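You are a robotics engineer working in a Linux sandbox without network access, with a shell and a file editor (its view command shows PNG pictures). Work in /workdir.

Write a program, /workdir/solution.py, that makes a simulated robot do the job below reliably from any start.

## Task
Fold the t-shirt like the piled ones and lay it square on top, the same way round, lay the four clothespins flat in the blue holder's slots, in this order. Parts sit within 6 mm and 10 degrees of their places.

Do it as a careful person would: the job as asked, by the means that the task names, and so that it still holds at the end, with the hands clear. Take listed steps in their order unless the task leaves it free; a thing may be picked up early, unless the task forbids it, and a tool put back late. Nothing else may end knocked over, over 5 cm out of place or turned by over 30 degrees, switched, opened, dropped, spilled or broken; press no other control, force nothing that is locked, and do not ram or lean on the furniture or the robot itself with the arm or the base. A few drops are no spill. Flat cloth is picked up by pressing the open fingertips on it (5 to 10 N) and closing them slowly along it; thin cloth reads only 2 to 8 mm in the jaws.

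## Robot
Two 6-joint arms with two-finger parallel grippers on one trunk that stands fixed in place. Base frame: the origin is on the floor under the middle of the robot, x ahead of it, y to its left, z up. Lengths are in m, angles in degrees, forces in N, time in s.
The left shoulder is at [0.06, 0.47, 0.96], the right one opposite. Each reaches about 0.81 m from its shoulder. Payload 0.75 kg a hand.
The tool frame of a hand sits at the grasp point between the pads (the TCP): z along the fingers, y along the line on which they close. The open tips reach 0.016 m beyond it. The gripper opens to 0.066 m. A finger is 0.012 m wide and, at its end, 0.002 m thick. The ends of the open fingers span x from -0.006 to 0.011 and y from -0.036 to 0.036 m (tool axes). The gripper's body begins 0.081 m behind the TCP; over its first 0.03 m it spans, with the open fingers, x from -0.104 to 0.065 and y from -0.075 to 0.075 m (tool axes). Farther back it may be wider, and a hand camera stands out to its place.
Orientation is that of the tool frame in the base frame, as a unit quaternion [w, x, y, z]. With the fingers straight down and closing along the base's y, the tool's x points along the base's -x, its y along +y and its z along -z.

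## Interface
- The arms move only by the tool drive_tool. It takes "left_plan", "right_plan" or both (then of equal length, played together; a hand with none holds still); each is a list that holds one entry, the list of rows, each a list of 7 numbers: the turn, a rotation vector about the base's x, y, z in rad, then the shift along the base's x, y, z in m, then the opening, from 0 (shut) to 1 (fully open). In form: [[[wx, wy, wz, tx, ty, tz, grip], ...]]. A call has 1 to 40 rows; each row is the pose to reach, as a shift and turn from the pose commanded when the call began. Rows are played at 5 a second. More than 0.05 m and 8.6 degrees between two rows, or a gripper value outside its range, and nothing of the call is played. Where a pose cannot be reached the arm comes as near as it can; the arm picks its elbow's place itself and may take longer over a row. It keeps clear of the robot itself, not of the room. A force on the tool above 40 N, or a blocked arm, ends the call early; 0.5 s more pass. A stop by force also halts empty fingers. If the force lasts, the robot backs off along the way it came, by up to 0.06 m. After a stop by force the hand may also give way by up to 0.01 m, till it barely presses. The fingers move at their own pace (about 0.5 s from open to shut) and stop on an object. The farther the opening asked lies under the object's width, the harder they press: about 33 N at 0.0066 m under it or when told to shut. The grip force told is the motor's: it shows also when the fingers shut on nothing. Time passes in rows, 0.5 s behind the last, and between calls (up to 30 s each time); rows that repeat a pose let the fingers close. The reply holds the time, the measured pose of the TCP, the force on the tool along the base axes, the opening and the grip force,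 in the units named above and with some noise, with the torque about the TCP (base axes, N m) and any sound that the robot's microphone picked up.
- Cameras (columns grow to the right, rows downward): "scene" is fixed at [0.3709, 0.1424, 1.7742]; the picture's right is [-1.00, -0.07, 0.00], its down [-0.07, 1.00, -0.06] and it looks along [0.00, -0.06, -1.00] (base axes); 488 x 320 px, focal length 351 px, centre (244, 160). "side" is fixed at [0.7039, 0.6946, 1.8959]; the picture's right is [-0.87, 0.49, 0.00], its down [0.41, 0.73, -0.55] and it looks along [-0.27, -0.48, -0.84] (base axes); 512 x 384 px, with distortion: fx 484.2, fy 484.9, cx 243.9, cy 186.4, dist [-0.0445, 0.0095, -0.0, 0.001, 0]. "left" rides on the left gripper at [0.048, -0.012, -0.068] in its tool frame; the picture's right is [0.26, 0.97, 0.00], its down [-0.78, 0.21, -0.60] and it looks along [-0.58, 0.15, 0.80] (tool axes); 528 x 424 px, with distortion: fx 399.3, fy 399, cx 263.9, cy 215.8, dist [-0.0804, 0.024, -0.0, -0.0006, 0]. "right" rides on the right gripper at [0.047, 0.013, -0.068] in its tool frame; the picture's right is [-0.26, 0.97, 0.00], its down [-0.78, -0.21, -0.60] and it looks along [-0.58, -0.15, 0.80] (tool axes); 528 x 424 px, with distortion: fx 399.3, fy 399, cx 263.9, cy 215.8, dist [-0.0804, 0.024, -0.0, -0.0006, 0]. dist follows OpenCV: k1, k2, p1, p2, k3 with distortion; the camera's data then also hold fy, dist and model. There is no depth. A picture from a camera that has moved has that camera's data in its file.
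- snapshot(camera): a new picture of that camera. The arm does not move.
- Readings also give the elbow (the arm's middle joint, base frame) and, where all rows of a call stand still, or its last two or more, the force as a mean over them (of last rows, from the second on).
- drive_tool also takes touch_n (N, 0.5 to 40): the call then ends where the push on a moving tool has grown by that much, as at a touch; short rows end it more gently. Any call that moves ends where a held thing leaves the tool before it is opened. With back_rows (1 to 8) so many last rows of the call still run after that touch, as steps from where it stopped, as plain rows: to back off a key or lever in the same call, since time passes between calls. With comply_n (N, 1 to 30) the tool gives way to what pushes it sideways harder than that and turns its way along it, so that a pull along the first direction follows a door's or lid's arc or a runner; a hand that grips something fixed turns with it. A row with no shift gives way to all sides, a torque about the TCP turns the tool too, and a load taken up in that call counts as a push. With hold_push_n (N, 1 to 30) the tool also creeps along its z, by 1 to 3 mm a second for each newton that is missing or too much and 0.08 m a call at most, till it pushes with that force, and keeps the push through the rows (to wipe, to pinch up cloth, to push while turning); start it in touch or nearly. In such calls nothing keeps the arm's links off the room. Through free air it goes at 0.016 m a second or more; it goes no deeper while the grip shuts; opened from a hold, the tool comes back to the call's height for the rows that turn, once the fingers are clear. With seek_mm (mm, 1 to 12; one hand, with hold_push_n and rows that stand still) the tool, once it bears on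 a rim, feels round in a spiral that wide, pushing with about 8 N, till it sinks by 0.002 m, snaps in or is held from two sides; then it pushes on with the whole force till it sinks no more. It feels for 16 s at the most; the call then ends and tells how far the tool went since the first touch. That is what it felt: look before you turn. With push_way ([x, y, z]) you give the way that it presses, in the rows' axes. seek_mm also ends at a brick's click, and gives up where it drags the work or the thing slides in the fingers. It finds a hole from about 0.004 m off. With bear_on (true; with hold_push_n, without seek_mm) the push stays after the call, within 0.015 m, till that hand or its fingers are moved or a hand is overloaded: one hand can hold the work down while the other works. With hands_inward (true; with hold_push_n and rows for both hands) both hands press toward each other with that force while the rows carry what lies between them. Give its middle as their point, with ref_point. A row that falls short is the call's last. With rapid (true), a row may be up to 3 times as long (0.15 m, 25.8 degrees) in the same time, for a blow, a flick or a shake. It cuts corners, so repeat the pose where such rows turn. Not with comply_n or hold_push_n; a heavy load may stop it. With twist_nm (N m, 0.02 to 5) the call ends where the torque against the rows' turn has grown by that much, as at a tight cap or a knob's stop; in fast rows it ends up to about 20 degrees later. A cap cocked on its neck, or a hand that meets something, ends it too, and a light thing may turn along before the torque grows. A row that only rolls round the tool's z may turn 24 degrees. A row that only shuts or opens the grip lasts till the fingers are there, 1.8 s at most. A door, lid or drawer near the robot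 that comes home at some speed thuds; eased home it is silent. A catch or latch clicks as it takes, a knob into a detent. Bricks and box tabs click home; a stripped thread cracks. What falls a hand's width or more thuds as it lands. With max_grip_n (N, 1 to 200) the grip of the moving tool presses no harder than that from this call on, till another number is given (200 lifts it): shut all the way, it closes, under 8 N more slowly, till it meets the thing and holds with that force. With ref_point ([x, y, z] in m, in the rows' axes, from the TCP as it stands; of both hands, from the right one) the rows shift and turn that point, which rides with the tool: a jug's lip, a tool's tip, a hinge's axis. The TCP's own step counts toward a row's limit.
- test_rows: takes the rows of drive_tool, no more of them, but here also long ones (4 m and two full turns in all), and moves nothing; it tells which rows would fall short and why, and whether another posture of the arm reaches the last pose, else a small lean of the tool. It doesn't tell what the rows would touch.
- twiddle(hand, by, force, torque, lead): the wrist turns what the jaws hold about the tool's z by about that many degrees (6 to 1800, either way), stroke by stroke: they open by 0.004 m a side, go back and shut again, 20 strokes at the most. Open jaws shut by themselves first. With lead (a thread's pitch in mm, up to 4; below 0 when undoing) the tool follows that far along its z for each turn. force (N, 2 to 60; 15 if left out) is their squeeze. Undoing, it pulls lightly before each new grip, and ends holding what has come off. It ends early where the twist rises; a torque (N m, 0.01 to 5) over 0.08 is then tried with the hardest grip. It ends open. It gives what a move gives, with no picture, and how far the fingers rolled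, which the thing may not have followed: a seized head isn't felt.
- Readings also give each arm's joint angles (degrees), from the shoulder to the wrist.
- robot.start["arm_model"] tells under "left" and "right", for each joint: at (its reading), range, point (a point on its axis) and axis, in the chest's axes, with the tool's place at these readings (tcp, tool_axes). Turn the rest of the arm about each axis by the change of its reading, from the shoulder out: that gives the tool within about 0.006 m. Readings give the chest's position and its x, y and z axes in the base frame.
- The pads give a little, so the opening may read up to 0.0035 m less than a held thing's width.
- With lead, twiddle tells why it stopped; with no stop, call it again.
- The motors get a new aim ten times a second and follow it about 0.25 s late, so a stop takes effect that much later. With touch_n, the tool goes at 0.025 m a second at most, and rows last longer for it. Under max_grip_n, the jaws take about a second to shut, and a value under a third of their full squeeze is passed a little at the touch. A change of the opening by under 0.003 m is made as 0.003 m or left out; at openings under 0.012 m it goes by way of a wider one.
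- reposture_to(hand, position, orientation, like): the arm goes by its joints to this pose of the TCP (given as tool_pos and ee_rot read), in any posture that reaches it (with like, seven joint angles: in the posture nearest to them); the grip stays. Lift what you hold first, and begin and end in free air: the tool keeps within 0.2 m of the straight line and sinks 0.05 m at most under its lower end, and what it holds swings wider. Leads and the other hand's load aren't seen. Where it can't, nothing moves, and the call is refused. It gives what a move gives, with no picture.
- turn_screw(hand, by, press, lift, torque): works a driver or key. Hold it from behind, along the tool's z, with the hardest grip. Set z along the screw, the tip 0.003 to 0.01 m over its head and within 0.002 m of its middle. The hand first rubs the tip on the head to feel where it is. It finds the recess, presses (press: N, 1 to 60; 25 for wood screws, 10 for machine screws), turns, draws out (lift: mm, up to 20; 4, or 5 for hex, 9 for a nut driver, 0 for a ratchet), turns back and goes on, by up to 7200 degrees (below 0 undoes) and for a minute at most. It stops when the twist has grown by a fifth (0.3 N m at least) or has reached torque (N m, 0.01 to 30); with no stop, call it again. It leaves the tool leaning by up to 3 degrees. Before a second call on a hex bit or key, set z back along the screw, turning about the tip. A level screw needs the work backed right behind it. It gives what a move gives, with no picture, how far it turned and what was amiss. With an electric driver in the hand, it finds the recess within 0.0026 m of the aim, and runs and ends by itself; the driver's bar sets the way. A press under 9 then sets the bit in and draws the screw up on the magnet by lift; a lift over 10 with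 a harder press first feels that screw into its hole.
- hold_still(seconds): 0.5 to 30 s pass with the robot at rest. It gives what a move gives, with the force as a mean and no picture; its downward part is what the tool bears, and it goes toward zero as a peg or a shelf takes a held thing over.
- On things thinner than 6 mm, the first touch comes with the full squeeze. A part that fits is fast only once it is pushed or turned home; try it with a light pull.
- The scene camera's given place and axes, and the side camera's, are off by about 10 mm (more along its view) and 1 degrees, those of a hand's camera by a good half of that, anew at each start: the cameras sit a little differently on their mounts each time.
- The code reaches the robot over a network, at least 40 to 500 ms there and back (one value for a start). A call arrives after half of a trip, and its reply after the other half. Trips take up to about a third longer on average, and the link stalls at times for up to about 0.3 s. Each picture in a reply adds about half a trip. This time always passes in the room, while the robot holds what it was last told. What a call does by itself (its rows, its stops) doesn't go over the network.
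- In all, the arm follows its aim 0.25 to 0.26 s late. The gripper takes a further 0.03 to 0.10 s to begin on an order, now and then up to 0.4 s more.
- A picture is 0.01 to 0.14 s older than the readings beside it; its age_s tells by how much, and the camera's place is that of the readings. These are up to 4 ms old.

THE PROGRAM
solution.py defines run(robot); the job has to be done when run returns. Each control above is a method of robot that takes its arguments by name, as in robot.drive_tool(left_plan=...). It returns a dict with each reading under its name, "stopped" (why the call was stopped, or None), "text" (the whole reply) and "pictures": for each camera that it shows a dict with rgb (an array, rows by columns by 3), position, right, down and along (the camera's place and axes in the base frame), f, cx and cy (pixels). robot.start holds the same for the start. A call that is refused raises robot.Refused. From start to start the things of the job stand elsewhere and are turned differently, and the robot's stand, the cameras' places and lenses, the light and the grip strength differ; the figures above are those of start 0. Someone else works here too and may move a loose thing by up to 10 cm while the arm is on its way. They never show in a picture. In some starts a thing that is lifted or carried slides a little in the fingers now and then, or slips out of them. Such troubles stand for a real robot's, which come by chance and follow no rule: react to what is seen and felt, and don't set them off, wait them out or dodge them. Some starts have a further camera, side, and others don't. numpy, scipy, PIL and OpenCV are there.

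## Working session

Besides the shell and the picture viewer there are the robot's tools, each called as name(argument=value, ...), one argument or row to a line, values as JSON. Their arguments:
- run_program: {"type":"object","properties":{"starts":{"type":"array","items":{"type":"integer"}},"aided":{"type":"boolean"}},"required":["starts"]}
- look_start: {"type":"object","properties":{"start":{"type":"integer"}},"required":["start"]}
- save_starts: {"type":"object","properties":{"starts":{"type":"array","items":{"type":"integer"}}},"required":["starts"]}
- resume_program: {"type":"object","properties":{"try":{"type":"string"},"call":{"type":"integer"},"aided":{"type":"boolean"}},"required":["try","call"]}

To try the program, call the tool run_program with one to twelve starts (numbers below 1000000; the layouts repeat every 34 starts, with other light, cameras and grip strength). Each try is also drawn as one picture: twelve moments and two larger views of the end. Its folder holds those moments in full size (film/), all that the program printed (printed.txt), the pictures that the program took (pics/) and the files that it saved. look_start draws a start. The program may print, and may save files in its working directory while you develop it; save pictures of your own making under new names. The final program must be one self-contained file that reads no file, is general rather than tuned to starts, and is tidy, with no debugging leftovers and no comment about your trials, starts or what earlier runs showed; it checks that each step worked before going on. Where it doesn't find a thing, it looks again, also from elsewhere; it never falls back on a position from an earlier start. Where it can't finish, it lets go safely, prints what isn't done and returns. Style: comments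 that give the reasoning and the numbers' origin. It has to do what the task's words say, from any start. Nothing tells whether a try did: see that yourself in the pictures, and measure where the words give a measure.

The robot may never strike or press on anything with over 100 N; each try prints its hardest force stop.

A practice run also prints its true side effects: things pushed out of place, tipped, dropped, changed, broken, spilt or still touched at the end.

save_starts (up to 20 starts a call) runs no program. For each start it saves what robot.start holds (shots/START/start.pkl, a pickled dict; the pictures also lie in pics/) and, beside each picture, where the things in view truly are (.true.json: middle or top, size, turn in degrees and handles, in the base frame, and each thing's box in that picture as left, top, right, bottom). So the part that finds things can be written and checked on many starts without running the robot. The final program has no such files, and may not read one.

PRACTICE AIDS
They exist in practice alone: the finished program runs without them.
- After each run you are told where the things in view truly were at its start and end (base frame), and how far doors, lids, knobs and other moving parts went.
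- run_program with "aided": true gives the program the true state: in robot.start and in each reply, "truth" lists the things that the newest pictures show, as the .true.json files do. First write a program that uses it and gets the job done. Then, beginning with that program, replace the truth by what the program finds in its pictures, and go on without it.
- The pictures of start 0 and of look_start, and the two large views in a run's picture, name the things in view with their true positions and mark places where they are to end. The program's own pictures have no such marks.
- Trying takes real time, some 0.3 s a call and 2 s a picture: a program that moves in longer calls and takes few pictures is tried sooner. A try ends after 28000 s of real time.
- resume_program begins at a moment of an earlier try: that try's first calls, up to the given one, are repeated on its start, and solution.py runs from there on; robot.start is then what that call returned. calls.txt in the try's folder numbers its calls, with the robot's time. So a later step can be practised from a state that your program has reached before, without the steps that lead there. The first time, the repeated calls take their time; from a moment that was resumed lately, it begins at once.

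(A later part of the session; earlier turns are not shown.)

```bash
cd /workdir; cat dev/f7_cloth.py
```

```text
# ---------------------------------------------------------------- handling cloth

# A kind of pinch: how wide the jaws come down, how far they tilt so that the outer finger is on the
# table when the inner one is on the cloth, how thick that is, and how far the hand moves in as they
# shut, so that the inner finger does not drag the top layer out.
Pinch = namedtuple("Pinch", "gap tilt thickness sweep")
EDGE_PINCH = Pinch(0.028, 6, 0.003, 0.001)
HEM_PINCH = Pinch(0.032, 8, 0.008, 0.005)
BUNDLE_PINCH = Pinch(0.054, 19, 0.022, 0.018)
OUTSIDE = 0.008                        # the outer finger comes down this far off the cloth
TRIES = 4

# Where to pinch: a point on an edge, the heading into the cloth, the hand's yaw, the kind, and its lean along the edge.
Grip = namedtuple("Grip", "edge inward yaw kind lean", defaults=[0])


def pressing(force):
    return {"hold_push_n": force, "push_way": [0, 0, -1]}


def holds_cloth(arm):
    return 0.001 < arm.gap < 0.016


def pinch_pose(arm, grip):
    """The jaws across an edge. For reach they lean along it, which keeps both fingertips down."""
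    spot = grip.edge + unit(grip.inward) * (grip.kind.gap / 2 - OUTSIDE)
    along, R = arm.easy_yaw(spot, grip.yaw), tool_axes(grip.yaw, grip.kind.tilt, grip.inward)
    leans = sorted(range(-40, 41), key=lambda lean: abs(lean - grip.lean))
    return arm.first_reachable([(spot, tipped(lean, along) @ R) for lean in leans])


def hover(arm, grip):
    """Come to a place from which the camera sees the edge just ahead of the fingertips."""
    spot, R = pinch_pose(arm, grip)
    arm.rise(0.07)
    arm.travel(spot - R[:, 2] * 0.1 + UP * 0.02, R, grip.kind.gap / FULL_GAP)
    arm.move([(spot - R[:, 2] * 0.07, R)])


def pinch(arm, grip):
    """From the hover, pinch up the cloth's edge where the camera sees it. True if it is held."""
    kind = grip.kind
    seen = arm.look().cloth_edge(grip.edge, grip.inward, max(kind.thickness / 2, RIM))
    spot, R = pinch_pose(arm, grip if seen is None else grip._replace(edge=seen))
    arm.lower(spot, R, [kind.thickness + 0.03, kind.thickness + 0.012, kind.thickness / 3 + 0.006])
    shutting = [[0, 0, 0, *unit(grip.inward) * kind.sweep * share, arm.grip * (1 - share)]
                for share in (0, 0, 0, 0.2, 0.4, 0.6, 0.8, 1, 1)]
    if not arm.send(shutting, max_grip_n=200, **pressing(6)) or arm.gap > 0.01:
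        arm.set_gap(0)
    return holds_cloth(arm)


def take_hold(grips):
    """Pinch with each arm at its grip. True if all of them hold."""
    for arm, grip in grips.items():
        hover(arm, grip)
    for arm, grip in grips.items():
        for _ in range(TRIES):
            if pinch(arm, grip):
                break
            arm.set_gap(grip.kind.gap)
            hover(arm, grip)
        else:
            return False
    return True


def carry(arms, stations, pace=0.7):
    """Take held cloth through stations, each a list of the arms' poses. False if it slipped out."""
    for _ in range(4):
        move(dict(zip(arms, zip(*stations))), pace=pace)
        if not all(map(holds_cloth, arms)):
            return False
        if all(np.linalg.norm(arm.tip - tip) < 0.006 for arm, (tip, _) in zip(arms, stations[-1])):
            break
        # The call ended early, or the arms sag: go on from the nearest station.
        at = np.argmin([np.linalg.norm(poses[0][0] - arms[0].tip) for poses in stations])
        stations = stations[min(at + 1, len(stations) - 1):]
    return True


def flipped(frame, held, u, height, flip):
    """Where a point (u, v) of a cloth's end comes to when that end is at (u, height) and flipped forward by an angle."""
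    return frame(u + held[0] * np.cos(np.radians(flip)), held[1], height - held[0] * np.sin(np.radians(flip)))


def let_go(ways, gap):
    """Open the jaws with the lower finger staying put, then draw each hand out along its way and up."""
    move({arm: [(arm.tip + UP * abs(arm.axes[2, 1]) * (gap - arm.gap) / 2, arm.axes)] for arm in ways}, gap / FULL_GAP)
    for arm in ways:
        if arm.gap < gap - 0.005:
            arm.set_gap(gap)
    move({arm: [arm.reaching(arm.tip + way * out + UP * up, arm.axes) for out, up in ((1, 0.009), (1.5, 0.07))]
          for arm, way in ways.items()}, pace=0.5)


def slide(arm, stations, thickness, push=4):
    """Press the open fingertips on the cloth at the first frame and take it through the others.

    The fingers grip the cloth better than the table does, so a light push is enough.
    """
    lean = next((lean for lean in range(41)
                 if all(arm.spare(at.origin, tool_axes(at.yaw, lean)) > 0.02 for at in stations)), 40)
    first, R = stations[0], tool_axes(stations[0].yaw, lean)
    arm.rise(0.1)
    arm.travel(first(0, 0, 0.1), R, 1.0)
    arm.lower(first.origin, R, [thickness + 0.03, thickness])
    arm.send([[0] * 6 + [1]] * 6, **pressing(push))
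    offset, way = arm.tip - first.origin, []
    for a, b in zip(stations, stations[1:]):
        steps = int(max(apart(a.origin, b.origin) / 0.024, abs(b.yaw - a.yaw) / 6)) + 1
        way += [(a.origin + (b.origin - a.origin) * share + offset, tool_axes(a.yaw + (b.yaw - a.yaw) * share, lean))
                for share in np.linspace(0, 1, steps + 1)[1:]]
    arm.move(way, **pressing(push))
    arm.rise(0.1)


# ---------------------------------------------------------------- folding the shirt

CREASE = 0.093                         # the side creases lie half the pile's width from the middle line
HALF_WIDTH, NAPE = 0.166, np.array([0.434, 0.0])
CUFF, CUFF_YAW = np.array([0.296, 0.2325]), 32     # the middle of the left cuff's edge, and that edge's heading
HALF_FOLDED = np.array([*SHIRT[SHIRT[:, 1] < CREASE], (0.424, CREASE), (0.0, CREASE)])
STRIP = mirrored([(0.0, 0.092), (0.424, 0.096), (0.438, 0.067), (0.449, 0.054), (0.436, 0.026), (0.434, 0.0)])
SKEW = 15
APART_LEAN = 35                        # two hands that work side by side lean apart by this much
SHARES = np.linspace(0, 1, 13)[1:]
RUN_UP = 0.025                         # the fingertips come down this far short of the pile that they are to push
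Push = namedtuple("Push", "arm touch way axes gap")    # `touch` is where they meet it, from its middle
GRIP_U = 0.07                          # the finished shirt is held this far ahead of its middle, at the shoulders


class Folding:
    """The shirt lies face down with its collar far; the piled ones lie face up with their collars far.

    So its sides and then its hem are folded onto its back, the bundle is turned round on the table, and
    two hands flip it end over end onto the pile. Only the left arm reaches the flat shirt and only the
    right one the pile's far end, so both are slid to where the next step can reach them.
    """

    def __init__(self, left, right, scene):
        self.left, self.right, self.scene = left, right, scene
        self.hands, self.sides = [left, right], {left: 1, right: -1}
        self.home = scene.pile
        # The table ends 0.04 m before the hem, and the trunk keeps the hands beyond x = 0.26.
        self.near = max(0.335, min(scene.shirt(0, v)[0] for v in (-HALF_WIDTH, HALF_WIDTH)) - 0.01)
        self.strip_place = Frame(self.near, max(0.155, max(self.home(u, v)[1] for u, v in PILE) + CREASE + 0.02), 0)
        # Turned a little to the left, the bundle leaves the left wrist room to roll through the flip.
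        self.flip_place = self.strip_place.shifted(0.12, 0, 180 + (-13 if V['pinch'] == 'end' else 12))

    def fold_and_lay(self):
        self.fold_side(self.scene.shirt, 1)
        shirt = self.bring_in_right_cuff(self.scene.shirt)
        self.fold_side(shirt, -1)
        bundle = self.turn_round(self.fold_hem(*self.bring_in_strip(shirt)))
        self.bring_in_pile()
        self.lay_on_pile(bundle)

    def view(self, spot, distance, yaw, lean=-15):
        self.left.rise(0.1)
        return self.left.view(spot, distance, yaw, lean).without(self.scene.pile, PILE, PILE_TOP)

    def measure(self, frame, polygon, height, spots, **how):
        """Fit an outline near a frame to views of some spots in it."""
        pictures = [self.view(frame(*spot), 0.38, wrap(frame.yaw, 180) - 10) for spot in spots]
        middle = (polygon.min(0) + polygon.max(0)) / 2
        fitted = fit_outline(pictures, "cloth", frame.shifted(*middle), polygon - middle, [height], gate=0.08, **how)
        return fitted, pictures

    def fold_side(self, shirt, side):
        """Fold a sleeve (side 1: the left one, -1: the right) onto the back; the shirt's side follows it."""
        left, cuff, guess = self.left, CUFF * [1, side], shirt
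        if V["corner"]:
            cu, cdu, cdv = V["corner"]
            if not take_hold({left: Grip(shirt(cu, side * HALF_WIDTH), shirt.yaw - side * 90, shirt.yaw, EDGE_PINCH)}):
                raise Unfinished("a corner of the hem could not be pinched")
            self.lay_over(shirt(cu + cdu, side * (2 * CREASE - HALF_WIDTH + cdv), 0.02), shirt.yaw + side * 90, side, 0.25)
            mark(self, "corner", shirt)
            guess = shirt.shifted(-0.02, -side * 0.005)
        picture = self.view(guess(*cuff), 0.22, shirt.yaw + side * CUFF_YAW, 0)
        seen = fit_outline([picture], "cloth", guess.shifted(*cuff), SHIRT - cuff, [RIM], gate=0.045, reach=0.085)
        if not take_hold({left: Grip(seen.origin, seen.yaw + side * (CUFF_YAW - 90), seen.yaw + side * CUFF_YAW, EDGE_PINCH)}):
            raise Unfinished("a cuff could not be pinched")
        # The cuff's mirror image in the crease, but 0.04 m nearer the collar: that pulls the hem's corner over too.
        end = shirt(cuff[0] + V["du"], side * (2 * CREASE - CUFF[1] + V["dv"]), 0.022 - 0.004 * side)
        self.lay_over(end, shirt.yaw + side * (90 - CUFF_YAW), side, V["arc"])
        mark(self, "cuff", shirt)
        self.tuck_side(shirt, side)

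    def lay_over(self, end, pointing, side, arc):
        """Take the held edge over in a low arc and let it go, the fingers pointing along the cloth that trails
        from them. A high arc would drag the lower layer."""
        left = self.left
        start, R, R_end = left.tip, left.axes, tool_axes(pointing - side * 90, 45, pointing)
        way = [(start + (end - start) * (1 - np.cos(a)) / 2 + UP * apart(start, end) * arc * np.sin(a),
                blend(R, R_end, a / np.pi)) for a in np.linspace(0, np.pi, 13)[1:]]
        carry([left], [[left.reaching(*pose)] for pose in way], 1.0)
        let_go({left: unit(pointing) * -0.025}, 0.015)

    def tuck_side(self, shirt, side):
        """Fold in the hem's corner if it has stayed outside the crease."""
        for _ in range(TRIES):
            picture = self.view(shirt(0.07, side * 0.09), 0.36, shirt.yaw)
            rim = shirt.local(picture.on_plane(picture.rim("cloth"), TABLE + 0.006)) * [1, side]
            rim = rim[(abs(rim[:, 0] - 0.05) < 0.1) & (rim[:, 1] > CREASE + 0.022) & (rim[:, 1] < 0.22)]
            if len(rim) < 20:
                return
            u, v = rim[rim[:, 1].argmax()]
            if take_hold({self.left: Grip(shirt(u + 0.008, side * (v - 0.004)), shirt.yaw - side * 90, shirt.yaw, EDGE_PINCH)}):
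                # The flap lies taut when the corner is at its mirror image in the crease.
                self.lay_over(shirt(0.012, side * (2 * CREASE - HALF_WIDTH + 0.01), 0.02), shirt.yaw + side * 90, side, 0.25)

    def bring_in_right_cuff(self, shirt):
        """Slide the half-folded shirt left till its right cuff is in reach and clear of the pile."""
        def awkward(frame):
            cuff = frame(CUFF[0], -CUFF[1])
            return self.left.distance(cuff) > 0.665 or signed_distance(self.home.local([cuff]), PILE)[0] < 0.07

        shift = next((shift for shift in np.arange(0, 0.16, 0.01) if not awkward(shirt.shifted(0, shift))), 0.16)
        if shift > 0.015:
            slide(self.left, [shirt.shifted(0.22, 0.06 + v, -90) for v in (0, shift)], 0.012)
            shirt = shirt.shifted(0, shift)
        fitted, _ = self.measure(shirt, HALF_FOLDED, RIM, [(0.07, -0.07), (0.28, -0.1)])
        return fitted.shifted(*-(HALF_FOLDED.min(0) + HALF_FOLDED.max(0)) / 2)

    def strip_ends(self, strip):
        """Frames at the hem and at the nape of the folded strip, which may be bent."""
        whole, pictures = self.measure(strip, STRIP, 0.007, [(0.05, 0), (0.3, 0)])
        strip = whole.shifted(-STRIP[:, 0].max() / 2, 0)
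        return [fit_outline(pictures, "cloth", strip.shifted(*end), STRIP - end, [0.007], gate=0.04, reach=0.17,
                            stretch=(0, stretch)) for end, stretch in ((np.zeros(2), 0.15), (NAPE, 0.05))]

    def bring_in_strip(self, strip):
        """Walk the strip to where both hands reach its hem. Returns the frames of its ends.

        Pressed at its middle it would kink. Pressed 0.12 m from an end, it swings about a point
        0.07 m from the other end, with a third of the bending. So its ends are swung in turn.
        """
        place = self.strip_place
        for _ in range(2 * TRIES):
            steps = np.ceil(abs(place.local(strip(0.22, 0))[1]) / V["walk"])
            goal = between(strip, place, 1 / max(steps, 1))
            pivot = strip(0.37, 0)
            swung = frame_at(pivot, strip.yaw + wrap(heading_of(pivot - goal(0.1, 0)) - strip.yaw)).shifted(-0.37, 0)
            slide(self.left, [at.shifted(0.12, 0, -90) for at in (strip, swung)], 0.012, 6)
            slide(self.left, [at.shifted(0.31, 0, -45) for at in (swung, goal)], 0.014, 6)
            hem, nape = self.strip_ends(goal)
            strip = frame_at(hem.origin, heading_of(nape.origin - hem.origin))
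            if abs(place.local(strip(0.22, 0))[1]) < 0.025 and apart(hem.origin, place.origin) < 0.03:
                break
        return hem, nape

    def grip_end(self, end, half, kind):
        """Pinch an end of the cloth, this far to either side of its middle. Returns where across it each hand holds."""
        if not take_hold({arm: Grip(end(0, side * half), end.yaw, end.yaw - side * 90, kind, APART_LEAN)
                          for arm, side in self.sides.items()}):
            raise Unfinished("it could not be pinched with both hands")
        return {arm: end.local(arm.tip)[1] for arm in self.hands}

    def carry_end(self, held, stations):
        """Take a held end through stations of a frame, a distance along it and a height."""
        poses = [[arm.reaching(frame(u, held[arm], height), tool_axes(frame.yaw - side * 90, APART_LEAN))
                  for arm, side in self.sides.items()] for frame, u, height in stations]
        if not carry(self.hands, poses):
            raise Unfinished("it slipped out of the fingers")

    def fold_hem(self, hem, nape):
        """Fold the hem up to the collar. Returns about where the bundle then lies."""
        half = -hem.outline[0, 1] - V["inset"]
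        held = self.grip_end(hem, half, HEM_PINCH)
        held = {arm: held[arm] + side * V["pull"] for arm, side in self.sides.items()}
        strip = top = frame_at(hem.origin, heading_of(nape.origin - hem.origin))
        # Lifting the hem draws the collar in by as much, which brings it within the right arm's reach.
        while top.origin[0] > max(0.29, self.near - 0.06) and self.right.distance(top(0.22, -half)) > 0.72:
            top = top.shifted(-0.005, 0)
        lift = V["lift"]
        self.carry_end(held, [(between(strip, top, share), 0, 0.012 + (lift - 0.012) * share) for share in SHARES])
        mark(self, "top", top)
        self.carry_end(held, [(top, V["advance"] * share, 0.03 + (lift - 0.03) * (1 - share ** V["power"])) for share in SHARES])
        mark(self, "down", top)
        let_go({arm: top.u * V["sweep"] for arm in self.hands}, 0.025)
        self.right.park()
        return top.shifted(0.16, 0)

    def measure_bundle(self, bundle):
        spots = [(-0.04 * np.sign(np.cos(np.radians(bundle.yaw))), 0)]
        return self.measure(bundle, PILE, 0.012, spots, stretch=(0.1, 0.1))[0]

    def turn_round(self, bundle):
        """Turn the bundle on the table till its open end faces the robot. Returns its frame."""
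        goal = self.flip_place
        for _ in range(TRIES):
            bundle = self.measure_bundle(bundle)
            swing = wrap(goal.yaw - bundle.yaw - 90) + 90
            if abs(swing) < 12 and apart(bundle.origin, goal.origin) < 0.025:
                break
            start = frame_at(bundle.origin, -45 - swing / 2)
            swing *= 1.05                                      # the cloth slips by about this much under the fingers
            way = [start, frame_at(goal.origin, start.yaw + swing)]
            if abs(swing) > 45:        # its corners swing wide: keep them from the table's edge and from the pins
                way[1:1] = [frame_at(goal.origin + [0.02, 0.06, 0], start.yaw + swing * share) for share in (0.05, 0.95)]
            slide(self.left, way, 0.02, 8)
            bundle = goal
        self.left.park()
        return bundle

    def laying_place(self):
        """The place nearest the pile's own where both hands reach its far end, clear of the holder and the bundle."""
        home = self.home
        places = home.grid(0.26, 0.01).reshape(-1, 3)
        cost = np.linalg.norm(places - home.origin, axis=1)
        for arm, side in self.sides.items():
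            grips = places + home(GRIP_U, side * 0.07) - home.origin
            cost += 10 * np.maximum(np.linalg.norm((grips - SHOULDER[arm.side])[:, :2], axis=1) - V["reach"], 0)
        for frame, polygon in ((self.scene.holder, HOLDER), (self.flip_place, PILE)):
            cost += 10 * np.maximum(0.02 - signed_distance(places[:, :2], touching(home, frame, polygon)), 0)
        return frame_at(places[cost.argmin()], home.yaw)

    def bring_in_pile(self):
        """Slide the pile to the laying place by a press on its top, as near its middle as the arm reaches."""
        right, goal = self.right, self.laying_place()
        for _ in range(TRIES):
            pile = self.scene.measure_pile()
            if apart(goal.origin, pile.origin) < 0.02:
                return
            yaw = right.away((pile.origin + goal.origin) / 2)
            beyond = max(right.distance(goal.origin), right.distance(pile.origin), 0.71) - 0.71
            slide(right, [frame_at(at.origin, yaw).shifted(-beyond, 0) for at in (pile, goal)], PILE_TOP, V["pile_push"])
            self.scene.pile = frame_at(goal.origin, pile.yaw)

    def lay_on_pile(self, bundle):
        """Take the bundle by its shoulders, hang it, and lay it face up on the pile."""
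        self.right.park()
        if V["pinch"] == "end":
            return self.lay_by_end(bundle)
        bundle = self.measure_bundle(bundle)
        (fold, _), (collar, half) = bundle.outline.min(0), bundle.outline.max(0)
        ahead = collar - V["back"]
        shoulders = bundle.shifted(ahead, 0, 180)
        if not take_hold({arm: Grip(shoulders(0, side * half), shoulders.yaw - side * (90 - SKEW),
                                    shoulders.yaw + 180 + side * SKEW, Pinch(*V["kind"])) for arm, side in self.sides.items()}):
            raise Unfinished("the folded shirt could not be pinched with both hands")
        held = {arm: shoulders.local(arm.tip) + [0, side * V["spread"]] for arm, side in self.sides.items()}
        self.carry_bundle(held, shoulders, ahead - fold, ahead + V["extra"])

    def lay_by_end(self, bundle):
        picture = self.view(bundle(0.075, 0), 0.34, wrap(bundle.yaw, 180) - 10)
        nape = fit_outline([picture], "cloth", bundle.shifted(0.1, 0), STRIP - NAPE, [0.007], gate=0.04, reach=0.13, stretch=(0, 0.05))
        shoulders, pile = nape.shifted(0, 0, 180), self.scene.pile
        held = self.grip_end(shoulders, V["half"], Pinch(*V["kind"]))
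        held = {arm: held[arm] + side * V["spread"] for arm, side in self.sides.items()}
        drop, low = V["drop"], PILE_TOP + V["low"]
        run = drop + V["short"]
        hung, touch = shoulders.shifted(0.08, 0), pile.shifted(V["end"] - run, 0)
        self.carry_end(held, [(shoulders, 0.03 + 0.05 * share, 0.025 + 0.235 * share) for share in SHARES]
                       + [(between(hung, touch, share), 0, 0.26) for share in SHARES[2::3]])
        mark(self, "hung", pile)
        ramp = [(touch, run * share, low + (PILE_TOP + drop - low) * (1 - share ** V["lay"])) for share in [0, *SHARES]]
        for part in (ramp[:1], ramp[1:7], ramp[7:]):
            self.carry_end(held, part)
        mark(self, "laid", pile)
        let_go({arm: pile.u * V["out"] for arm in self.hands}, V["open"])
        for arm in self.hands:
            arm.rise(0.16)

    def carry_bundle(self, held, shoulders, drop, end):
        def poses(frame, u, height, flip, lean):
            """Each hand rolls to follow the flip."""
            return [arm.reaching(flipped(frame, held[arm], u, height, flip),
                                 tool_axes(frame.yaw + 180 + side * max(flip, SKEW), lean, frame.yaw - side * 65))
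                    for arm, side in self.sides.items()]

        shares, pile = np.linspace(0, 1, 13)[1:], self.scene.pile
        run, low = drop + V["short"], PILE_TOP + V["low"]
        hung, touch = shoulders.shifted(0.06, 0), pile.shifted(end - run, 0)
        lift = [poses(shoulders, 0.06 * share, 0.025 + 0.235 * share, 90 * share, 22 + 16 * share) for share in shares]
        lift += [poses(between(hung, touch, share), 0, 0.26, 90, 38) for share in shares[2::3]]
        ramp = [poses(touch, run * share, low + (PILE_TOP + drop - low) * (1 - share ** V["lay"]),
                      90 + 90 * share ** 1.5, 38 + 7 * share) for share in [0, *shares]]
        ok = carry(self.hands, lift)
        mark(self, "hung", pile)
        if not ok or not all(carry(self.hands, part) for part in (ramp[:1], ramp[1:7], ramp[7:])):
            raise Unfinished("the shirt slipped out of the fingers")
        mark(self, "laid", pile)
        let_go({arm: pile.v * side * V["out"] for arm, side in self.sides.items()}, V["open"])
        for arm in self.hands:
            arm.rise(0.16)

    def pushes(self, pile):
        """The ways to push the pile from the side that it is to move away from.

        The open fingertips straddle the line through its middle, which keeps it from turning. They meet
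        the lower shirt at half its height, and lean so that the hand stays clear of the upper ones.
        """
        rim = np.concatenate([np.linspace(a, b, int(apart(a, b) / 0.003) + 1, endpoint=False)
                              for a, b in zip(PILE, np.roll(PILE, -1, 0))])
        rim = pile(rim[:, :1], rim[:, 1:], 0.011) - pile.origin
        # A tilt adds reach. These keep both fingertips within 6 mm of one height.
        for k, arm, (gap, tilt) in product(range(0, len(rim), 4), self.hands, ((FULL_GAP, 10), (0.03, 24))):
            other = next(point for point in np.roll(rim, -k, 0) if apart(point, rim[k]) > gap)
            touch, facing = (rim[k] + other) / 2, heading_of(other - rim[k]) + 90
            way, ends = unit(heading_of(-touch)), np.array([pile.origin, self.home.origin]) + touch
            # More than 32 degrees off square, the fingertips would slip along the edge.
            if way @ (ends[1] - ends[0]) > 0 and way @ unit(facing) > 0.85 and abs(wrap(facing - arm.away(ends[1]))) < 150:
                choice = [tipped(tilt * sign, facing + 90) @ tool_axes(facing, lean) for sign in (0, -1, 1) for lean in (30, 18, 42)]
                yield Push(arm, touch, way, max(choice, key=lambda R: min(*arm.spare(ends, R), 0.03)), gap)

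    def next_push(self, pile):
        """The first of up to four pushes that bring the pile nearest to its place, and its length; or None.

        Each hand reaches only some pushes, so the straight way may be a dead end.
        """
        step, best = 0.005, None
        places = frame_at(pile.origin, 0).grid(0.24, step)
        here = (len(places) // 2,) * 2
        free = np.linalg.norm(places - pile.origin, axis=-1) < 0.23
        for thing in [(self.scene.holder, HOLDER)] + [(pin, PIN) for pin in self.scene.loose]:
            clearance = signed_distance(places.reshape(-1, 3)[:, :2], touching(pile, *thing)).reshape(free.shape)
            free &= clearance >= min(clearance[here] - 0.003, 0.005)
        pushes = [(push, free & (push.arm.spare(places + push.touch, push.axes) > 0.005)) for push in self.pushes(pile)]
        cost = np.maximum(np.linalg.norm(places - self.home.origin, axis=-1), 0.003)
        for _ in range(4):
            before = cost
            for push, able in pushes:
                after = before + (0.005 if push.gap == FULL_GAP else 0.008)    # it has to gain this much; narrow jaws steer worse
                going = able & (push.arm.spare(places + push.touch - push.way * RUN_UP, push.axes) > 0)
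                for cells in range(1, 40):
                    back = -np.round(cells * push.way[:2]).astype(int)
                    going = going & np.roll(able, back, (0, 1))
                    then = np.where(going, np.roll(after, back, (0, 1)), np.inf)
                    if then[here] < cost[here]:
                        best = push, cells * step
                    cost = np.minimum(cost, then)
        return best

    def return_pile(self):
        """Push the pile back to its place from the side: a press on its top would drag the laid shirt off."""
        for _ in range(2 * TRIES):
            pile = self.scene.measure_pile((0.012, 0.055))
            off = apart(pile.origin, self.home.origin)
            mark(self, "pile", pile)
            best = off > 0.015 and self.next_push(pile)
            if not best:
                break
            (arm, touch, way, R, gap), length = best
            start, first = pile.origin + touch - way * RUN_UP, pile.origin + touch
            if arm is self.left:
                self.right.park()
            arm.travel(*arm.reaching(start - way * 0.04 + UP * 0.15, R), gap / FULL_GAP)
            arm.move([arm.reaching(start - R[:, 2] * 0.05, R)])
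            arm.lower(start, R, [0.012, 0.0, -0.003])
            # On a rising line the fingertips' friction eases the pile off the table instead of jamming it there.
            for tip in np.linspace(first, first + way * length + UP * 0.006, int(length / 0.05) + 2)[1:]:
                if not arm.move([(tip, R)], pace=0.35, touch_n=25):
                    break
            arm.move([(tip - way * RUN_UP, R), arm.reaching(tip - way * RUN_UP - R[:, 2] * 0.07, R)])
            self.scene.pile = frame_at(pile.origin + way * length, pile.yaw)
            if arm is self.left:
                arm.park()
        if off > 0.04:
            raise Unfinished("no hand reaches to push it farther")

    def work_areas(self):
        """Convex polygons that the cloth and the pile will sweep."""
        strip = [self.strip_place(u, v) for u in (-0.06, 0.46) for v in (-0.125, 0.2)]
        bundle = [self.flip_place(u, v) for u in (-0.12, 0.12) for v in (-0.11, 0.11)]
        way = [frame(u, v) for frame in (self.laying_place(), self.home) for u in (-0.135, 0.11) for v in (-0.1, 0.1)]
        return [hull(strip), hull(bundle), hull(way)]


def touching(pile, frame, polygon):
    """The polygon of places for the pile's middle at which it would touch another thing."""
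    return hull([frame(*a) - pile(*b) + pile.origin for a in polygon for b in PILE])
```

```bash
cd /workdir; cat dev/f1_geom.py dev/f2_cam.py
```

```text
from collections import namedtuple
from functools import cached_property
from itertools import product

import cv2
import numpy as np
from scipy.optimize import least_squares
from scipy.spatial.transform import Rotation

# ---------------------------------------------------------------- geometry
# Metres throughout. Headings and leans are in degrees, joint angles in radians.

TABLE = 0.74                                  # height of the table top
UP = np.array([0.0, 0.0, 1.0])
DOWN = np.diag([-1.0, 1.0, -1.0])             # tool axes, fingers down and closing along y
TIP = np.array([0.003, 0.0, 0.016])           # middle of the fingers' ends, tool frame
FULL_GAP = 0.066


class Unfinished(Exception):
    """A step that could not be done."""


def unit(heading):
    """Level unit vector with this heading."""
    return np.array([np.cos(np.radians(heading)), np.sin(np.radians(heading)), 0.0])


def heading_of(v):
    return float(np.degrees(np.arctan2(v[1], v[0])))


def wrap(angle, period=360.0):
    return (angle + period / 2) % period - period / 2


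def turn(rotvec):
    return Rotation.from_rotvec(rotvec).as_matrix()


def rotvec(R):
    return Rotation.from_matrix(R).as_rotvec()


def about_y(a):
    return np.array([[np.cos(a), 0, np.sin(a)], [0, 1, 0], [-np.sin(a), 0, np.cos(a)]])


def about_z(a):
    return np.array([[np.cos(a), -np.sin(a), 0], [np.sin(a), np.cos(a), 0], [0, 0, 1]])


def tipped(lean, toward):
    """The turn that swings downward fingers by `lean` toward a heading."""
    return turn(unit(toward - 90) * np.radians(lean))


def tool_axes(yaw, lean=0.0, toward=None):
    """Fingers down, the camera facing `yaw`, the jaws closing across it; then leaned."""
    return tipped(lean, yaw if toward is None else toward) @ about_z(np.radians(yaw)) @ DOWN


def blend(R0, R1, share):
    return turn(rotvec(R1 @ R0.T) * share) @ R0


class Frame:
    """A place on the table: u runs along its heading, v to the left of that."""

    def __init__(self, x, y, yaw):
        self.origin, self.yaw = np.array([x, y, TABLE]), yaw
        self.u, self.v = unit(yaw), unit(yaw + 90)

    def __call__(self, u, v, height=0.0):
        return self.origin + u * self.u + v * self.v + height * UP

    def local(self, points):
        return (np.asarray(points) - self.origin) @ np.stack([self.u, self.v], 1)

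    def grid(self, half, step, height=0.0):
        """A level square of points round the origin: rows along u, columns along v."""
        line = np.arange(-round(half / step), round(half / step) + 1) * step
        return self(line[:, None, None], line[:, None], height)

    def shifted(self, u, v, yaw=0.0):
        return frame_at(self(u, v), self.yaw + yaw)


def frame_at(point, yaw):
    return Frame(point[0], point[1], yaw)


def between(a, b, share):
    return frame_at(a.origin + (b.origin - a.origin) * share, a.yaw + wrap(b.yaw - a.yaw) * share)


def apart(a, b):
    """Distance of two points as seen from above."""
    return float(np.hypot(a[0] - b[0], a[1] - b[1]))


def nearest(frames, point, within):
    frame = min(frames, key=lambda frame: apart(frame.origin, point), default=None)
    return frame if frame and apart(frame.origin, point) < within else None


def signed_distance(points, polygon):
    """Distance of 2-D points from an anticlockwise polygon, negative inside."""
    side = np.roll(polygon, -1, 0) - polygon
    to = points[:, None] - polygon
    off = to - np.clip((to * side).sum(-1) / (side * side).sum(-1), 0, 1)[..., None] * side
    size = np.linalg.norm(off, axis=-1)
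    each, k = np.arange(len(points)), size.argmin(1)
    return size[each, k] * np.sign(side[k, 1] * off[each, k, 0] - side[k, 0] * off[each, k, 1])


def box(length, width):
    """An anticlockwise rectangle about the origin."""
    return np.array([[1, -1], [1, 1], [-1, 1], [-1, -1]]) * [length / 2, width / 2]


def hull(points):
    """The anticlockwise convex polygon round points, as seen from above."""
    return cv2.convexHull(np.array(points, np.float32)[:, :2].copy())[:, 0].astype(float)


def mirrored(half):
    """An anticlockwise polygon from its left half, given from back to front."""
    return np.array([(u, -v) for u, v in half] + [(u, v) for u, v in half[::-1] if v])


def robust_fit(misses, doubt, scales):
    """Least squares whose misses count less beyond each scale in turn; `doubt` holds the unknowns near 0."""
    x, doubt = np.zeros(len(doubt)), np.asarray(doubt)
    for scale in scales:
        for _ in range(4):
            miss = misses(x)
            slope = np.stack([misses(x + step) - miss for step in np.eye(len(x)) * 1e-5], 1) / 1e-5
            weight = 1 / (1 + (miss / scale) ** 2) / scale ** 2
            x = x - np.linalg.solve(slope.T @ (slope * weight[:, None]) + np.diag(doubt ** -2.0),
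                                    slope.T @ (weight * miss) + x / doubt ** 2)
    return x
# ---------------------------------------------------------------- pictures

class Picture:
    """An image with its lens and the camera's place and axes (right, down, along)."""

    def __init__(self, data):
        self.rgb = data["rgb"]
        self.K = np.array([[data["f"], 0, data["cx"]], [0, data.get("fy", data["f"]), data["cy"]], [0, 0, 1]])
        self.dist = np.array(data.get("dist", np.zeros(5)), float)
        self.place = np.array(data["position"], float)
        self.axes = Rotation.from_matrix(np.stack([data["right"], data["down"], data["along"]], 1)).as_matrix()
        self.hidden = np.zeros(self.rgb.shape[:2], bool)       # what the fingers cover

    def rays(self, pixels):
        """Rays through pixels, in the camera's own axes."""
        if not len(pixels):
            return np.zeros((0, 3))
        flat = cv2.undistortPoints(np.asarray(pixels, float).reshape(-1, 1, 2), self.K, self.dist).reshape(-1, 2)
        return np.c_[flat, np.ones(len(flat))]

    def pixels(self, points):
        seen = (np.asarray(points) - self.place) @ self.axes
        depth = np.maximum(seen[..., 2], 1e-3)
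        x, y = seen[..., 0] / depth, seen[..., 1] / depth
        k1, k2, p1, p2, k3 = self.dist
        r2 = np.minimum(x * x + y * y, 1.5)            # the polynomial folds back far outside the frame
        gain = 1 + k1 * r2 + k2 * r2 ** 2 + k3 * r2 ** 3
        x, y = (x * gain + 2 * p1 * x * y + p2 * (r2 + 2 * x * x),
                y * gain + 2 * p2 * x * y + p1 * (r2 + 2 * y * y))
        return np.clip(np.stack([x, y], -1) * self.K.diagonal()[:2] + self.K[:2, 2], -1e4, 1e4)

    def on_plane(self, pixels, z):
        return meet_plane(self.place, self.rays(pixels) @ self.axes.T, z)

    def sample(self, image, points):
        """What an image of this picture's size shows at a grid of points; 0 outside it."""
        at = self.pixels(points).astype(np.float32)
        return cv2.remap(image.astype(np.float32), at[..., 0], at[..., 1], cv2.INTER_LINEAR)

    def without(self, frame, polygon, height):
        """This picture, with an upright prism in it counted as hidden."""
        corners = self.pixels(np.array([frame(u, v, h) for u, v in polygon for h in (0, height)]))
        mask = cv2.fillConvexPoly(np.zeros(self.hidden.shape, np.uint8), cv2.convexHull(corners.astype(np.int32)), 1)
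        self.hidden = self.hidden | grown(mask, 9)
        return self

    @cached_property
    def kinds(self):
        """Masks of cloth, holder, wood and bare table.

        Ratios of colours keep their values in shadow. In redness, cloth gives over 0.15, the table
        under 0.03 and a pin 0.06 to 0.1 more than the table round it. Only the holder is more blue
        than red; where it glares, it is still 0.15 bluer than the table.
        """
        r, g, b = cv2.split(cv2.GaussianBlur(self.rgb.astype(np.float32), (0, 0), 0.8))
        redness, blueness = (r - g) / (r + g + 30), (b - r) / (b + r + 30)
        cloth, table = (redness > 0.125) & (r > 50), (redness < 0.07) & (g > 50) & (blueness < 0.05)
        usual_red, usual_blue = (np.median(tint[table]) if table.any() else 0.0 for tint in (redness, blueness))
        holder = opened((blueness > 0.05) | ((blueness > usual_blue + 0.15) & (b > 90)), 3)
        holder = ~opened(~holder, 51)                          # with the pins that lie in it
        table &= ~holder
        around = cv2.morphologyEx(cv2.blur(redness, (5, 5)), cv2.MORPH_OPEN, np.ones((71, 71)))    # wider than a pin
        wood = (redness > np.clip(around, usual_red - 0.04, usual_red) + 0.042) & (r > 25)
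        wood &= ~grown(opened(redness > 0.17, 9), 9)           # cloth, with its blurred edge
        kinds = {"cloth": cloth, "holder": holder, "wood": wood, "table": table}
        return {kind: opened(mask, 3) & ~self.hidden for kind, mask in kinds.items()}

    def rim(self, kind):
        """Pixels along the line where a kind of thing meets bare table."""
        by_table = grown(self.kinds["table"], 7)
        by_table[:2], by_table[-2:], by_table[:, :2], by_table[:, -2:] = 0, 0, 0, 0
        found = [np.zeros((0, 2))]
        for contour in contours(self.kinds[kind], 150):
            along = np.roll(contour, -3, 0) - np.roll(contour, 3, 0)
            along = along / np.maximum(np.linalg.norm(along, axis=1), 1e-6)[:, None]
            # A contour runs through a thing's last pixels, about half a pixel inside its edge.
            edge = contour + 0.4 * np.c_[-along[:, 1], along[:, 0]]
            found.append(edge[by_table[contour[:, 1], contour[:, 0]]])
        return np.concatenate(found)

    def cloth_edge(self, near, inward, height):
        """The point on a line through `near` where bare table gives way to cloth, or None if that does not show."""
        line, u = frame_at(near, inward), np.arange(-0.035, 0.035, 0.0005)
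        points = line(u[:, None, None], np.linspace(-0.006, 0.006, 7)[:, None], height)
        cloth, table = (self.sample(self.kinds[kind], points).mean(1) > 0.5 for kind in ("cloth", "table"))
        first = cloth.argmax()
        if cloth[first] and table[max(first - 24, 0):first].any():     # up to 12 mm of deep shadow may lie between
            return line(u[first], 0)


def meet_plane(place, rays, z):
    return place + rays * ((z - place[2]) / np.minimum(rays[:, 2], -1e-3))[:, None]


def grown(mask, size):
    return cv2.dilate(mask.astype(np.uint8), np.ones((size, size), np.uint8)) > 0


def opened(mask, size):
    return cv2.morphologyEx(mask.astype(np.uint8), cv2.MORPH_OPEN, np.ones((size, size), np.uint8)) > 0


def contours(mask, least_area):
    found = cv2.findContours(mask.astype(np.uint8), cv2.RETR_EXTERNAL, cv2.CHAIN_APPROX_NONE)[0]
    return [contour[:, 0] for contour in found if cv2.contourArea(contour) > least_area]


def thinned(points, most):
    return points[np.linspace(0, len(points) - 1, min(most, len(points))).astype(int)]


# The last 30 mm of a finger as the hand camera sees it (tool frame, y counted from the pad).
FINGER = np.array([[0.0134, 0.0144, -0.014], [0.008, -0.0002, 0.016],
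                   [-0.0021, -0.0003, 0.016], [-0.0125, 0.0023, -0.014]])


def finger_mask(picture, mount, gap):
    """The pixels that the fingers cover: their edges run on straight to the picture's border."""
    mask = np.zeros(picture.rgb.shape[:2], np.uint8)
    for side in (-1, 1):
        seen = ((FINGER + [0, gap / 2, 0]) * [1, side, 1] - mount[0]) @ mount[1]
        corners = picture.pixels(picture.place + seen @ picture.axes.T)
        corners[[0, 3]] += 12 * (corners[[0, 3]] - corners[[1, 2]])
        cv2.fillPoly(mask, [corners.astype(np.int32)], 1)
    return grown(mask, 9)


def fit_mount(picture, place, axes, gap):
    """The hand camera's true place and axes in the tool frame, from the dark fingers' outline.

    Also gives how many outline pixels lie within 1.5 px of the fitted fingers.
    """
    value = cv2.GaussianBlur(picture.rgb.max(2).astype(np.float32), (0, 0), 0.8)
    high, low = cv2.dilate(value, np.ones((9, 9))), cv2.erode(value, np.ones((9, 9)))
    dark = (value < 75) | ((high - low > 70) & (value < (high + low) / 2) & (low < 60))
    rim = np.concatenate(contours(opened(dark, 3), 3000) + [np.zeros((0, 2), int)])
    rim = rim[(high[rim[:, 1], rim[:, 0]] > 110) & (rim.min(1) > 3) & (rim[:, 0] < value.shape[1] - 4)]
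    if len(rim) < 100:
        return place, axes, 0
    seen, focal = picture.rays(rim)[:, :2], picture.K[0, 0]

    def view(x, points):
        p = (points - place - x[:3]) @ turn(x[3:]) @ axes
        return p[:, :2] / p[:, 2:]

    def misses(x, seen):
        both = np.array([signed_distance(seen, view(x, (FINGER + [0, gap / 2, 0]) * [1, s, 1])[::-s])
                         for s in (-1, 1)])
        return both[abs(both).argmin(0), np.arange(len(seen))] * focal

    x = np.zeros(6)
    for gate, scale in ((60, 10), (25, 5), (10, 2), (4, 1)):
        tips = view(x, np.array([[0, -gap / 2, TIP[2]], [0, gap / 2, TIP[2]]]))
        near = np.linalg.norm(seen[:, None] - tips, axis=-1).min(1) * focal < 85
        used = seen[near & (abs(misses(x, seen)) < gate)]
        # Two fingertips fix the camera's place far better than its turn, which is held back.
        x = least_squares(lambda x: np.r_[misses(x, used), x[:3] / 0.005, x[3:] / 0.003], x,
                          loss="soft_l1", f_scale=scale, x_scale=0.005).x
    return place + x[:3], turn(x[3:]) @ axes, int((abs(misses(x, used)) < 1.5).sum())
```

```bash
cd /workdir; cat dev/f3_arm.py dev/f4_calib.py
```

```text
# ---------------------------------------------------------------- arms

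# Both arms, from robot.start["arm_model"]: the shoulder turns and pitches, the elbow
# pitches, the wrist rolls, pitches and rolls. The rolls of the left arm are mirrored.
SHOULDER = {"left": np.array([0.06, 0.47, 0.96]), "right": np.array([0.06, -0.47, 0.96])}
MIRROR = {"left": -1.0, "right": 1.0}
UPPER_ARM, FOREARM, HAND = np.array([0.06, 0.0, 0.3]), 0.3, 0.2
SHOULDER_STOP, ROLL_STOP = np.radians([70, 175])
# By test_rows, the gripper's body (0.09 behind the fingertips) meets the trunk if its middle comes nearer than this x.
TRUNK = 0.24


def forward(side, q):
    """Fingertip and tool axes at six joint angles."""
    m = MIRROR[side]
    upper = about_z(m * q[0]) @ about_y(q[1])
    fore = upper @ about_y(q[2])
    R = fore @ about_z(m * q[3]) @ about_y(q[4]) @ about_z(m * q[5])
    return SHOULDER[side] + upper @ UPPER_ARM + fore[:, 2] * FOREARM + R @ (TIP + HAND * UP), R


def inverse(side, tip, R, near):
    """Joint angles for a pose, with the elbow up and the wrist's two rolls close to those of `near`."""
    m = MIRROR[side]
    wrist = tip - R @ (TIP + HAND * UP) - SHOULDER[side]
    swing, out = np.arctan2(wrist[1], wrist[0]), np.hypot(wrist[0], wrist[1])
    a, b, crook = np.linalg.norm(UPPER_ARM), FOREARM, np.arctan2(UPPER_ARM[0], UPPER_ARM[2])
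    bend = np.arccos(np.clip((wrist @ wrist - a * a - b * b) / (2 * a * b), -1, 1))
    pitch = np.arctan2(out, wrist[2]) - np.arctan2(b * np.sin(bend), a + b * np.cos(bend)) - crook
    W = (about_z(swing) @ about_y(pitch + bend + crook) @ about_z(m * near[3])).T @ R
    # With the wrist straight to within a few degrees the pose says nothing of the forearm's roll: it stays.
    x, y = W[:2, 2]
    roll = np.arctan2(2 * x * y, x * x - y * y + max(0.06 ** 2 - x * x - y * y, 0)) / 2
    W = about_z(roll).T @ W
    nod = np.arctan2(W[0, 2], W[2, 2])
    W = about_y(nod).T @ W
    last = near[5] + wrap(m * np.arctan2(W[1, 0], W[0, 0]) - near[5], 2 * np.pi)
    return np.array([m * swing, pitch, bend + crook, near[3] + m * roll, nod, last])


# Friction makes each joint stop short of its command by about this much, in the way it last moved.
DEAD_BAND = np.radians([0.35, 0.58, 0.42, 0.22, 0.22, 0.35])
ROW_STEP, ROW_TURN = 0.036, 6.5        # leaves room under drive_tool's 0.05 m and 8.6 degrees for the above


class Arm:
    """One arm, moved in true fingertip poses: its joints' errors and friction are allowed for."""

    def __init__(self, robot, side, reading):
        self.robot, self.side = robot, side
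        self.reading = reading         # the newest readings, shared by both arms
        self.grip = float(np.clip(self.gap / FULL_GAP, 0, 1))
        self.offsets = np.zeros(6)     # true minus read joint angles
        self.shift = np.zeros(3)       # true minus told place of the shoulder
        self.slack = np.zeros(6)       # how far each joint's command is ahead of the joint
        self.mount = None              # the hand camera's place and axes in the tool frame, once calibrated

    @property
    def gap(self):
        return self.reading[self.side + "_finger_gap"]

    @property
    def force(self):
        return np.array(self.reading[self.side + "_contact_force"])

    def read_pose(self):
        w, x, y, z = self.reading[self.side + "_ee_rot"]
        R = Rotation.from_quat([x, y, z, w]).as_matrix()
        return np.array(self.reading[self.side + "_tool_pos"]) + R @ TIP, R

    @property
    def joints(self):
        told = np.radians(self.reading[self.side + "_joint angles"])[[0, 1, 3, 4, 5, 6]]
        return inverse(self.side, *self.read_pose(), told)      # finer than the told angles

    def pose_at(self, q):
        """The true pose at read joint angles."""
        tip, R = forward(self.side, q + self.offsets)
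        return tip + self.shift, R

    def joints_at(self, tip, R, near):
        return inverse(self.side, tip - self.shift, R, near + self.offsets) - self.offsets

    @property
    def tip(self):
        return self.pose_at(self.joints)[0]

    @property
    def axes(self):
        return self.pose_at(self.joints)[1]

    def away(self, point):
        """The heading from the shoulder to a point."""
        return heading_of(point - SHOULDER[self.side])

    def distance(self, point):
        return apart(point, SHOULDER[self.side])

    def easy_yaw(self, point, yaw):
        """Of `yaw` and its opposite, the one that keeps the last joint far from its stops."""
        return self.away(point) + wrap(yaw - self.away(point), 180)

    def spare(self, tip, R):
        """How far a pose is from the arm's limits: the full stretch, low down the shoulder's stop, and the trunk."""
        wrist = tip - R @ (TIP + HAND * UP) - SHOULDER[self.side] - self.shift
        out, height = np.hypot(wrist[..., 0], wrist[..., 1]), wrist[..., 2]
        elbow = about_y(SHOULDER_STOP + self.offsets[1]) @ UPPER_ARM
        low = elbow[0] + np.sqrt(np.maximum(FOREARM ** 2 - (height - elbow[2]) ** 2, 0)) - 0.004 - out
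        high = np.linalg.norm(UPPER_ARM) + FOREARM - 0.008 - np.hypot(out, height)
        return np.minimum(np.where(height < 0.09, low, high), tip[..., 0] - 0.09 * R[0, 2] - TRUNK)

    def first_reachable(self, poses, margin=0.015):
        """The first of some poses with this much to spare, else the one with the most."""
        return max(poses, key=lambda pose: min(self.spare(*pose), margin))

    def reaching(self, tip, R):
        """This pose, its fingers swung as little as it takes toward the slant that reaches farthest out, or in."""
        farthest = tipped(64, self.away(tip) if tip[0] > TRUNK + 0.06 or self.distance(tip) > 0.58 else 180) @ -UP
        axis = np.cross(R[:, 2], farthest)
        swing = axis / max(np.linalg.norm(axis), 1e-9) * np.arctan2(np.linalg.norm(axis), R[:, 2] @ farthest)
        return self.first_reachable([(tip, turn(swing * share) @ R) for share in np.linspace(0, 1, 65)], 0.012)

    def rows_for(self, poses, grips):
        """drive_tool's rows for true poses; the joint commands and slack that they end on; where each joint last turned."""
        q, slack, rows = self.joints, self.slack, []
        tip0, R0 = forward(self.side, q + slack)
        last, last_R, turned_at = tip0 - R0 @ TIP, R0, q
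        for pose, opening in zip(poses, grips):
            goal = self.joints_at(*pose, q)
            ahead = np.where(abs(goal - q) > np.radians(0.04), np.sign(goal - q) * DEAD_BAND, slack)
            turned_at = np.where(ahead * slack <= 0, q, turned_at)
            q, slack = goal, ahead
            tip, R = forward(self.side, q + slack)
            # Where friction or a joint's stop asks for more than one row may do, later rows catch up.
            step, swing = tip - R @ TIP - last, rotvec(R @ last_R.T)
            last = last + step * min(1, 0.048 / max(np.linalg.norm(step), 1e-9))
            last_R = turn(swing * min(1, np.radians(8.3) / max(np.linalg.norm(swing), 1e-9))) @ last_R
            rows.append([*rotvec(last_R @ R0.T), *(last - tip0 + R0 @ TIP), opening])
        return rows, (q + slack, slack, turned_at)

    def note_slack(self, command, slack, turned_at):
        """A joint that has clearly moved on trails by its whole dead band; any other by what is left over."""
        moving = (self.joints - turned_at) * np.sign(slack) > np.radians(0.3)
        self.slack = np.where(moving, slack, np.clip(command - self.joints, -DEAD_BAND, DEAD_BAND))

    def send(self, rows, **options):
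        return play({self: rows}, **options)

    def move(self, way, grip=None, pace=1.0, **options):
        return move({self: way}, grip, pace, **options)

    def set_gap(self, gap, **options):
        """Open or shut the jaws where they are. A call may end early as cloth shifts in them, so it is repeated."""
        for _ in range(3):
            if self.send([[0] * 6 + [min(gap / FULL_GAP, 1)]] * 2, **options):
                break

    def lower(self, tip, R, heights):
        """Down to these heights over a pose, a call each: every step takes out the last one's error
        without a joint having to turn back."""
        for height in heights:
            self.move([(tip + UP * height, R)])

    def travel(self, tip, R, grip=None):
        """Through free air by the joints, which keeps the wrist's rolls off their stops, and not lower than need be."""
        # Of the wrist's two postures, the one that nods forward leads on to far and high poses without a half turn.
        postures = [self.joints_at(tip, R, np.radians([0, 0, 0, roll, 0, 0])) for roll in (0, 50, -50)]
        start, goal = self.joints, max(postures, key=lambda q: q[4] > 0 and abs(q[5]) < ROLL_STOP)
        way, floor = [], min(self.tip[2], tip[2])
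        for share in np.linspace(0, 1, int(np.degrees(abs(goal - start)).max() / 12) + 2)[1:]:
            point, axes = self.pose_at(start + (goal - start) * share)
            way.append((np.r_[point[:2], max(point[2], floor)], axes))
        return self.move(way, grip)

    def rise(self, height):
        """Straight up to at least this height over the table."""
        tip = np.r_[self.tip[:2], TABLE + height]
        if tip[2] > self.tip[2] + 0.005:
            self.move([self.reaching(tip, self.axes)])

    def park(self):
        """Out of the other arm's way and of the cameras' view."""
        self.rise(0.14)
        self.travel(SHOULDER[self.side] + [0.26, -0.02 * MIRROR[self.side], 0.06], tool_axes(0), 1.0)

    def look(self):
        """A new picture from the hand camera, placed where the camera truly is."""
        self.reading.update(self.robot.snapshot(camera=self.side))
        picture = Picture(self.reading["pictures"][self.side])
        tip, R = self.read_pose()
        picture.side, picture.joints, picture.gap = self.side, self.joints, self.gap
        picture.given_mount = R.T @ (picture.place - tip) + TIP, R.T @ picture.axes
        if self.mount:
            picture.place, picture.axes = self.camera_at(picture.joints)
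            picture.hidden = finger_mask(picture, self.mount, self.gap)
        return picture

    def camera_at(self, q):
        tip, R = self.pose_at(q)
        return tip + R @ (self.mount[0] - TIP), R @ self.mount[1]

    def view(self, spot, distance, yaw, lean=-15, grip=1.0):
        """A picture that shows a spot from this distance, in the part that the open fingers leave free.

        The spot lies 25 degrees off the fingers' way, so a lean of -25 looks straight down.
        """
        camera = self.mount[0] - TIP if self.mount else np.array([0.045, 0.012 * MIRROR[self.side], -0.084])
        sight = camera + ([0.006, 0, 0] - camera) * distance / 0.093       # between the fingertips, just short of them
        choice = [tipped(more, self.away(spot)) @ tool_axes(yaw, lean) for more in sorted(range(-30, 61, 2), key=abs)]
        self.travel(*self.first_reachable([(spot - R @ sight, R) for R in choice], 0.02), grip)
        return self.look()


def play(plans, **options):
    """Play each arm's rows of turn, shift and opening together. True if they ran to their end."""
    lead = next(iter(plans))
    lead.reading.update(lead.robot.drive_tool(
        **{arm.side + "_plan": [np.array(rows, float).tolist()] for arm, rows in plans.items()}, **options))
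    for arm, rows in plans.items():
        arm.grip = float(rows[-1][6])
        if lead.reading["stopped"]:
            arm.slack = np.zeros(6)    # a stop sets the command to where the tool got
    return not lead.reading["stopped"]


def move(ways, grip=None, pace=1.0, **options):
    """Take arms through poses (tip, axes) in step and in straight lines; the opening goes evenly to `grip`."""
    poses = {arm: [(arm.tip, arm.axes)] for arm in ways}
    for goals in zip(*ways.values()):
        legs = [(arm, *poses[arm][-1], *goal) for arm, goal in zip(ways, goals)]
        n = 1
        for _, tip0, R0, tip, R in legs:
            swing = np.linalg.norm(rotvec(R @ R0.T))
            rows = max((np.linalg.norm(tip - tip0) + TIP[2] * swing) / ROW_STEP, np.degrees(swing) / ROW_TURN)
            n = max(n, int(rows / pace) + 1)
        for arm, tip0, R0, tip, R in legs:
            poses[arm] += [(tip0 + (tip - tip0) * k / n, blend(R0, R, k / n)) for k in range(1, n + 1)]
    count = len(next(iter(poses.values())))
    grips = {arm: np.linspace(arm.grip, arm.grip if grip is None else grip, count) for arm in ways}
    for first in range(1, count, 40):
        plans = {arm: arm.rows_for(poses[arm][first:first + 40], grips[arm][first:]) for arm in ways}
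        if not play({arm: rows for arm, (rows, _) in plans.items()}, **options):
            return False
        for arm, (_, end) in plans.items():
            arm.note_slack(*end)
    return True
# ---------------------------------------------------------------- the flat shirt, and calibration on it

# Half the outline of the flat shirt as (u from the hem, v from its middle line), measured in the
# hand camera's pictures: hem corner, armpit, the cuff's two ends, shoulder, collar, nape.
SHIRT = mirrored([(0.0, 0.166), (0.265, 0.166), (0.250, 0.204), (0.342, 0.261), (0.3995, 0.163),
                  (0.438, 0.067), (0.449, 0.054), (0.436, 0.026), (0.434, 0.0)])
RIM = 0.003                            # height of the flat shirt's rim

# What is expected of each unknown: six joint offsets, the hand camera's turn about the fingertips,
# and the fingertip's error at HOME. The readings are good to a few millimetres there, whatever the offsets.
ARM_DOUBT = np.r_[np.radians([0.8, 0.6, 0.7, 2.5, 2.5, 2.5, 0.4, 0.4, 0.05]), 0.0025, 0.0015, 0.0025]
HOME = inverse("right", np.array([0.48, -0.42, 0.78]), DOWN, np.zeros(6))


def calibrate(arms, pictures, shirt):
    """Fit the arms' errors, and the shirt's place, to hand pictures of the flat shirt.

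    The offsets, a few degrees at the wrist, hardly change during a job, so one fit serves all of it.
    Returns the shirt's frame and each picture's median miss.
    """
    mounts = {arm: max((fit_mount(p, *p.given_mount, p.gap) for p in pictures if p.side == arm.side),
                       key=lambda fitted: fitted[2]) for arm in arms}
    by_side = {arm.side: arm for arm in arms}
    for p in pictures:
        p.hidden = finger_mask(p, mounts[by_side[p.side]], p.gap)
    rims = [p.rays(thinned(p.rim("cloth"), 80)) for p in pictures]

    def misses(x):
        """Sets the arms' errors. For each picture, how far its rim then lies off the outline, as an angle."""
        for arm, own in zip(arms, x[3:].reshape(len(arms), -1)):
            arm.offsets, tilt = own[:6], turn(own[6:9])
            arm.shift = own[9:] + forward(arm.side, HOME)[0] - forward(arm.side, HOME + arm.offsets)[0]
            arm.mount = TIP + tilt @ (mounts[arm][0] - TIP), tilt @ mounts[arm][1]
        frame, found = shirt.shifted(x[0], x[1], np.degrees(x[2])), []
        for p, rays in zip(pictures, rims):
            place, axes = by_side[p.side].camera_at(p.joints)
            points = meet_plane(place, rays @ axes.T, TABLE + RIM)
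            found.append(signed_distance(frame.local(points), SHIRT) / np.linalg.norm(points - place, axis=1))
        return found

    doubt = np.concatenate([[0.05, 0.05, 0.1]] + [ARM_DOUBT] * len(arms))
    x = robust_fit(lambda x: np.concatenate(misses(x)), doubt, (0.1, 0.05, 0.025, 0.012, 0.008))
    return shirt.shifted(x[0], x[1], np.degrees(x[2])), [np.median(abs(miss)) for miss in misses(x) if len(miss)]
```

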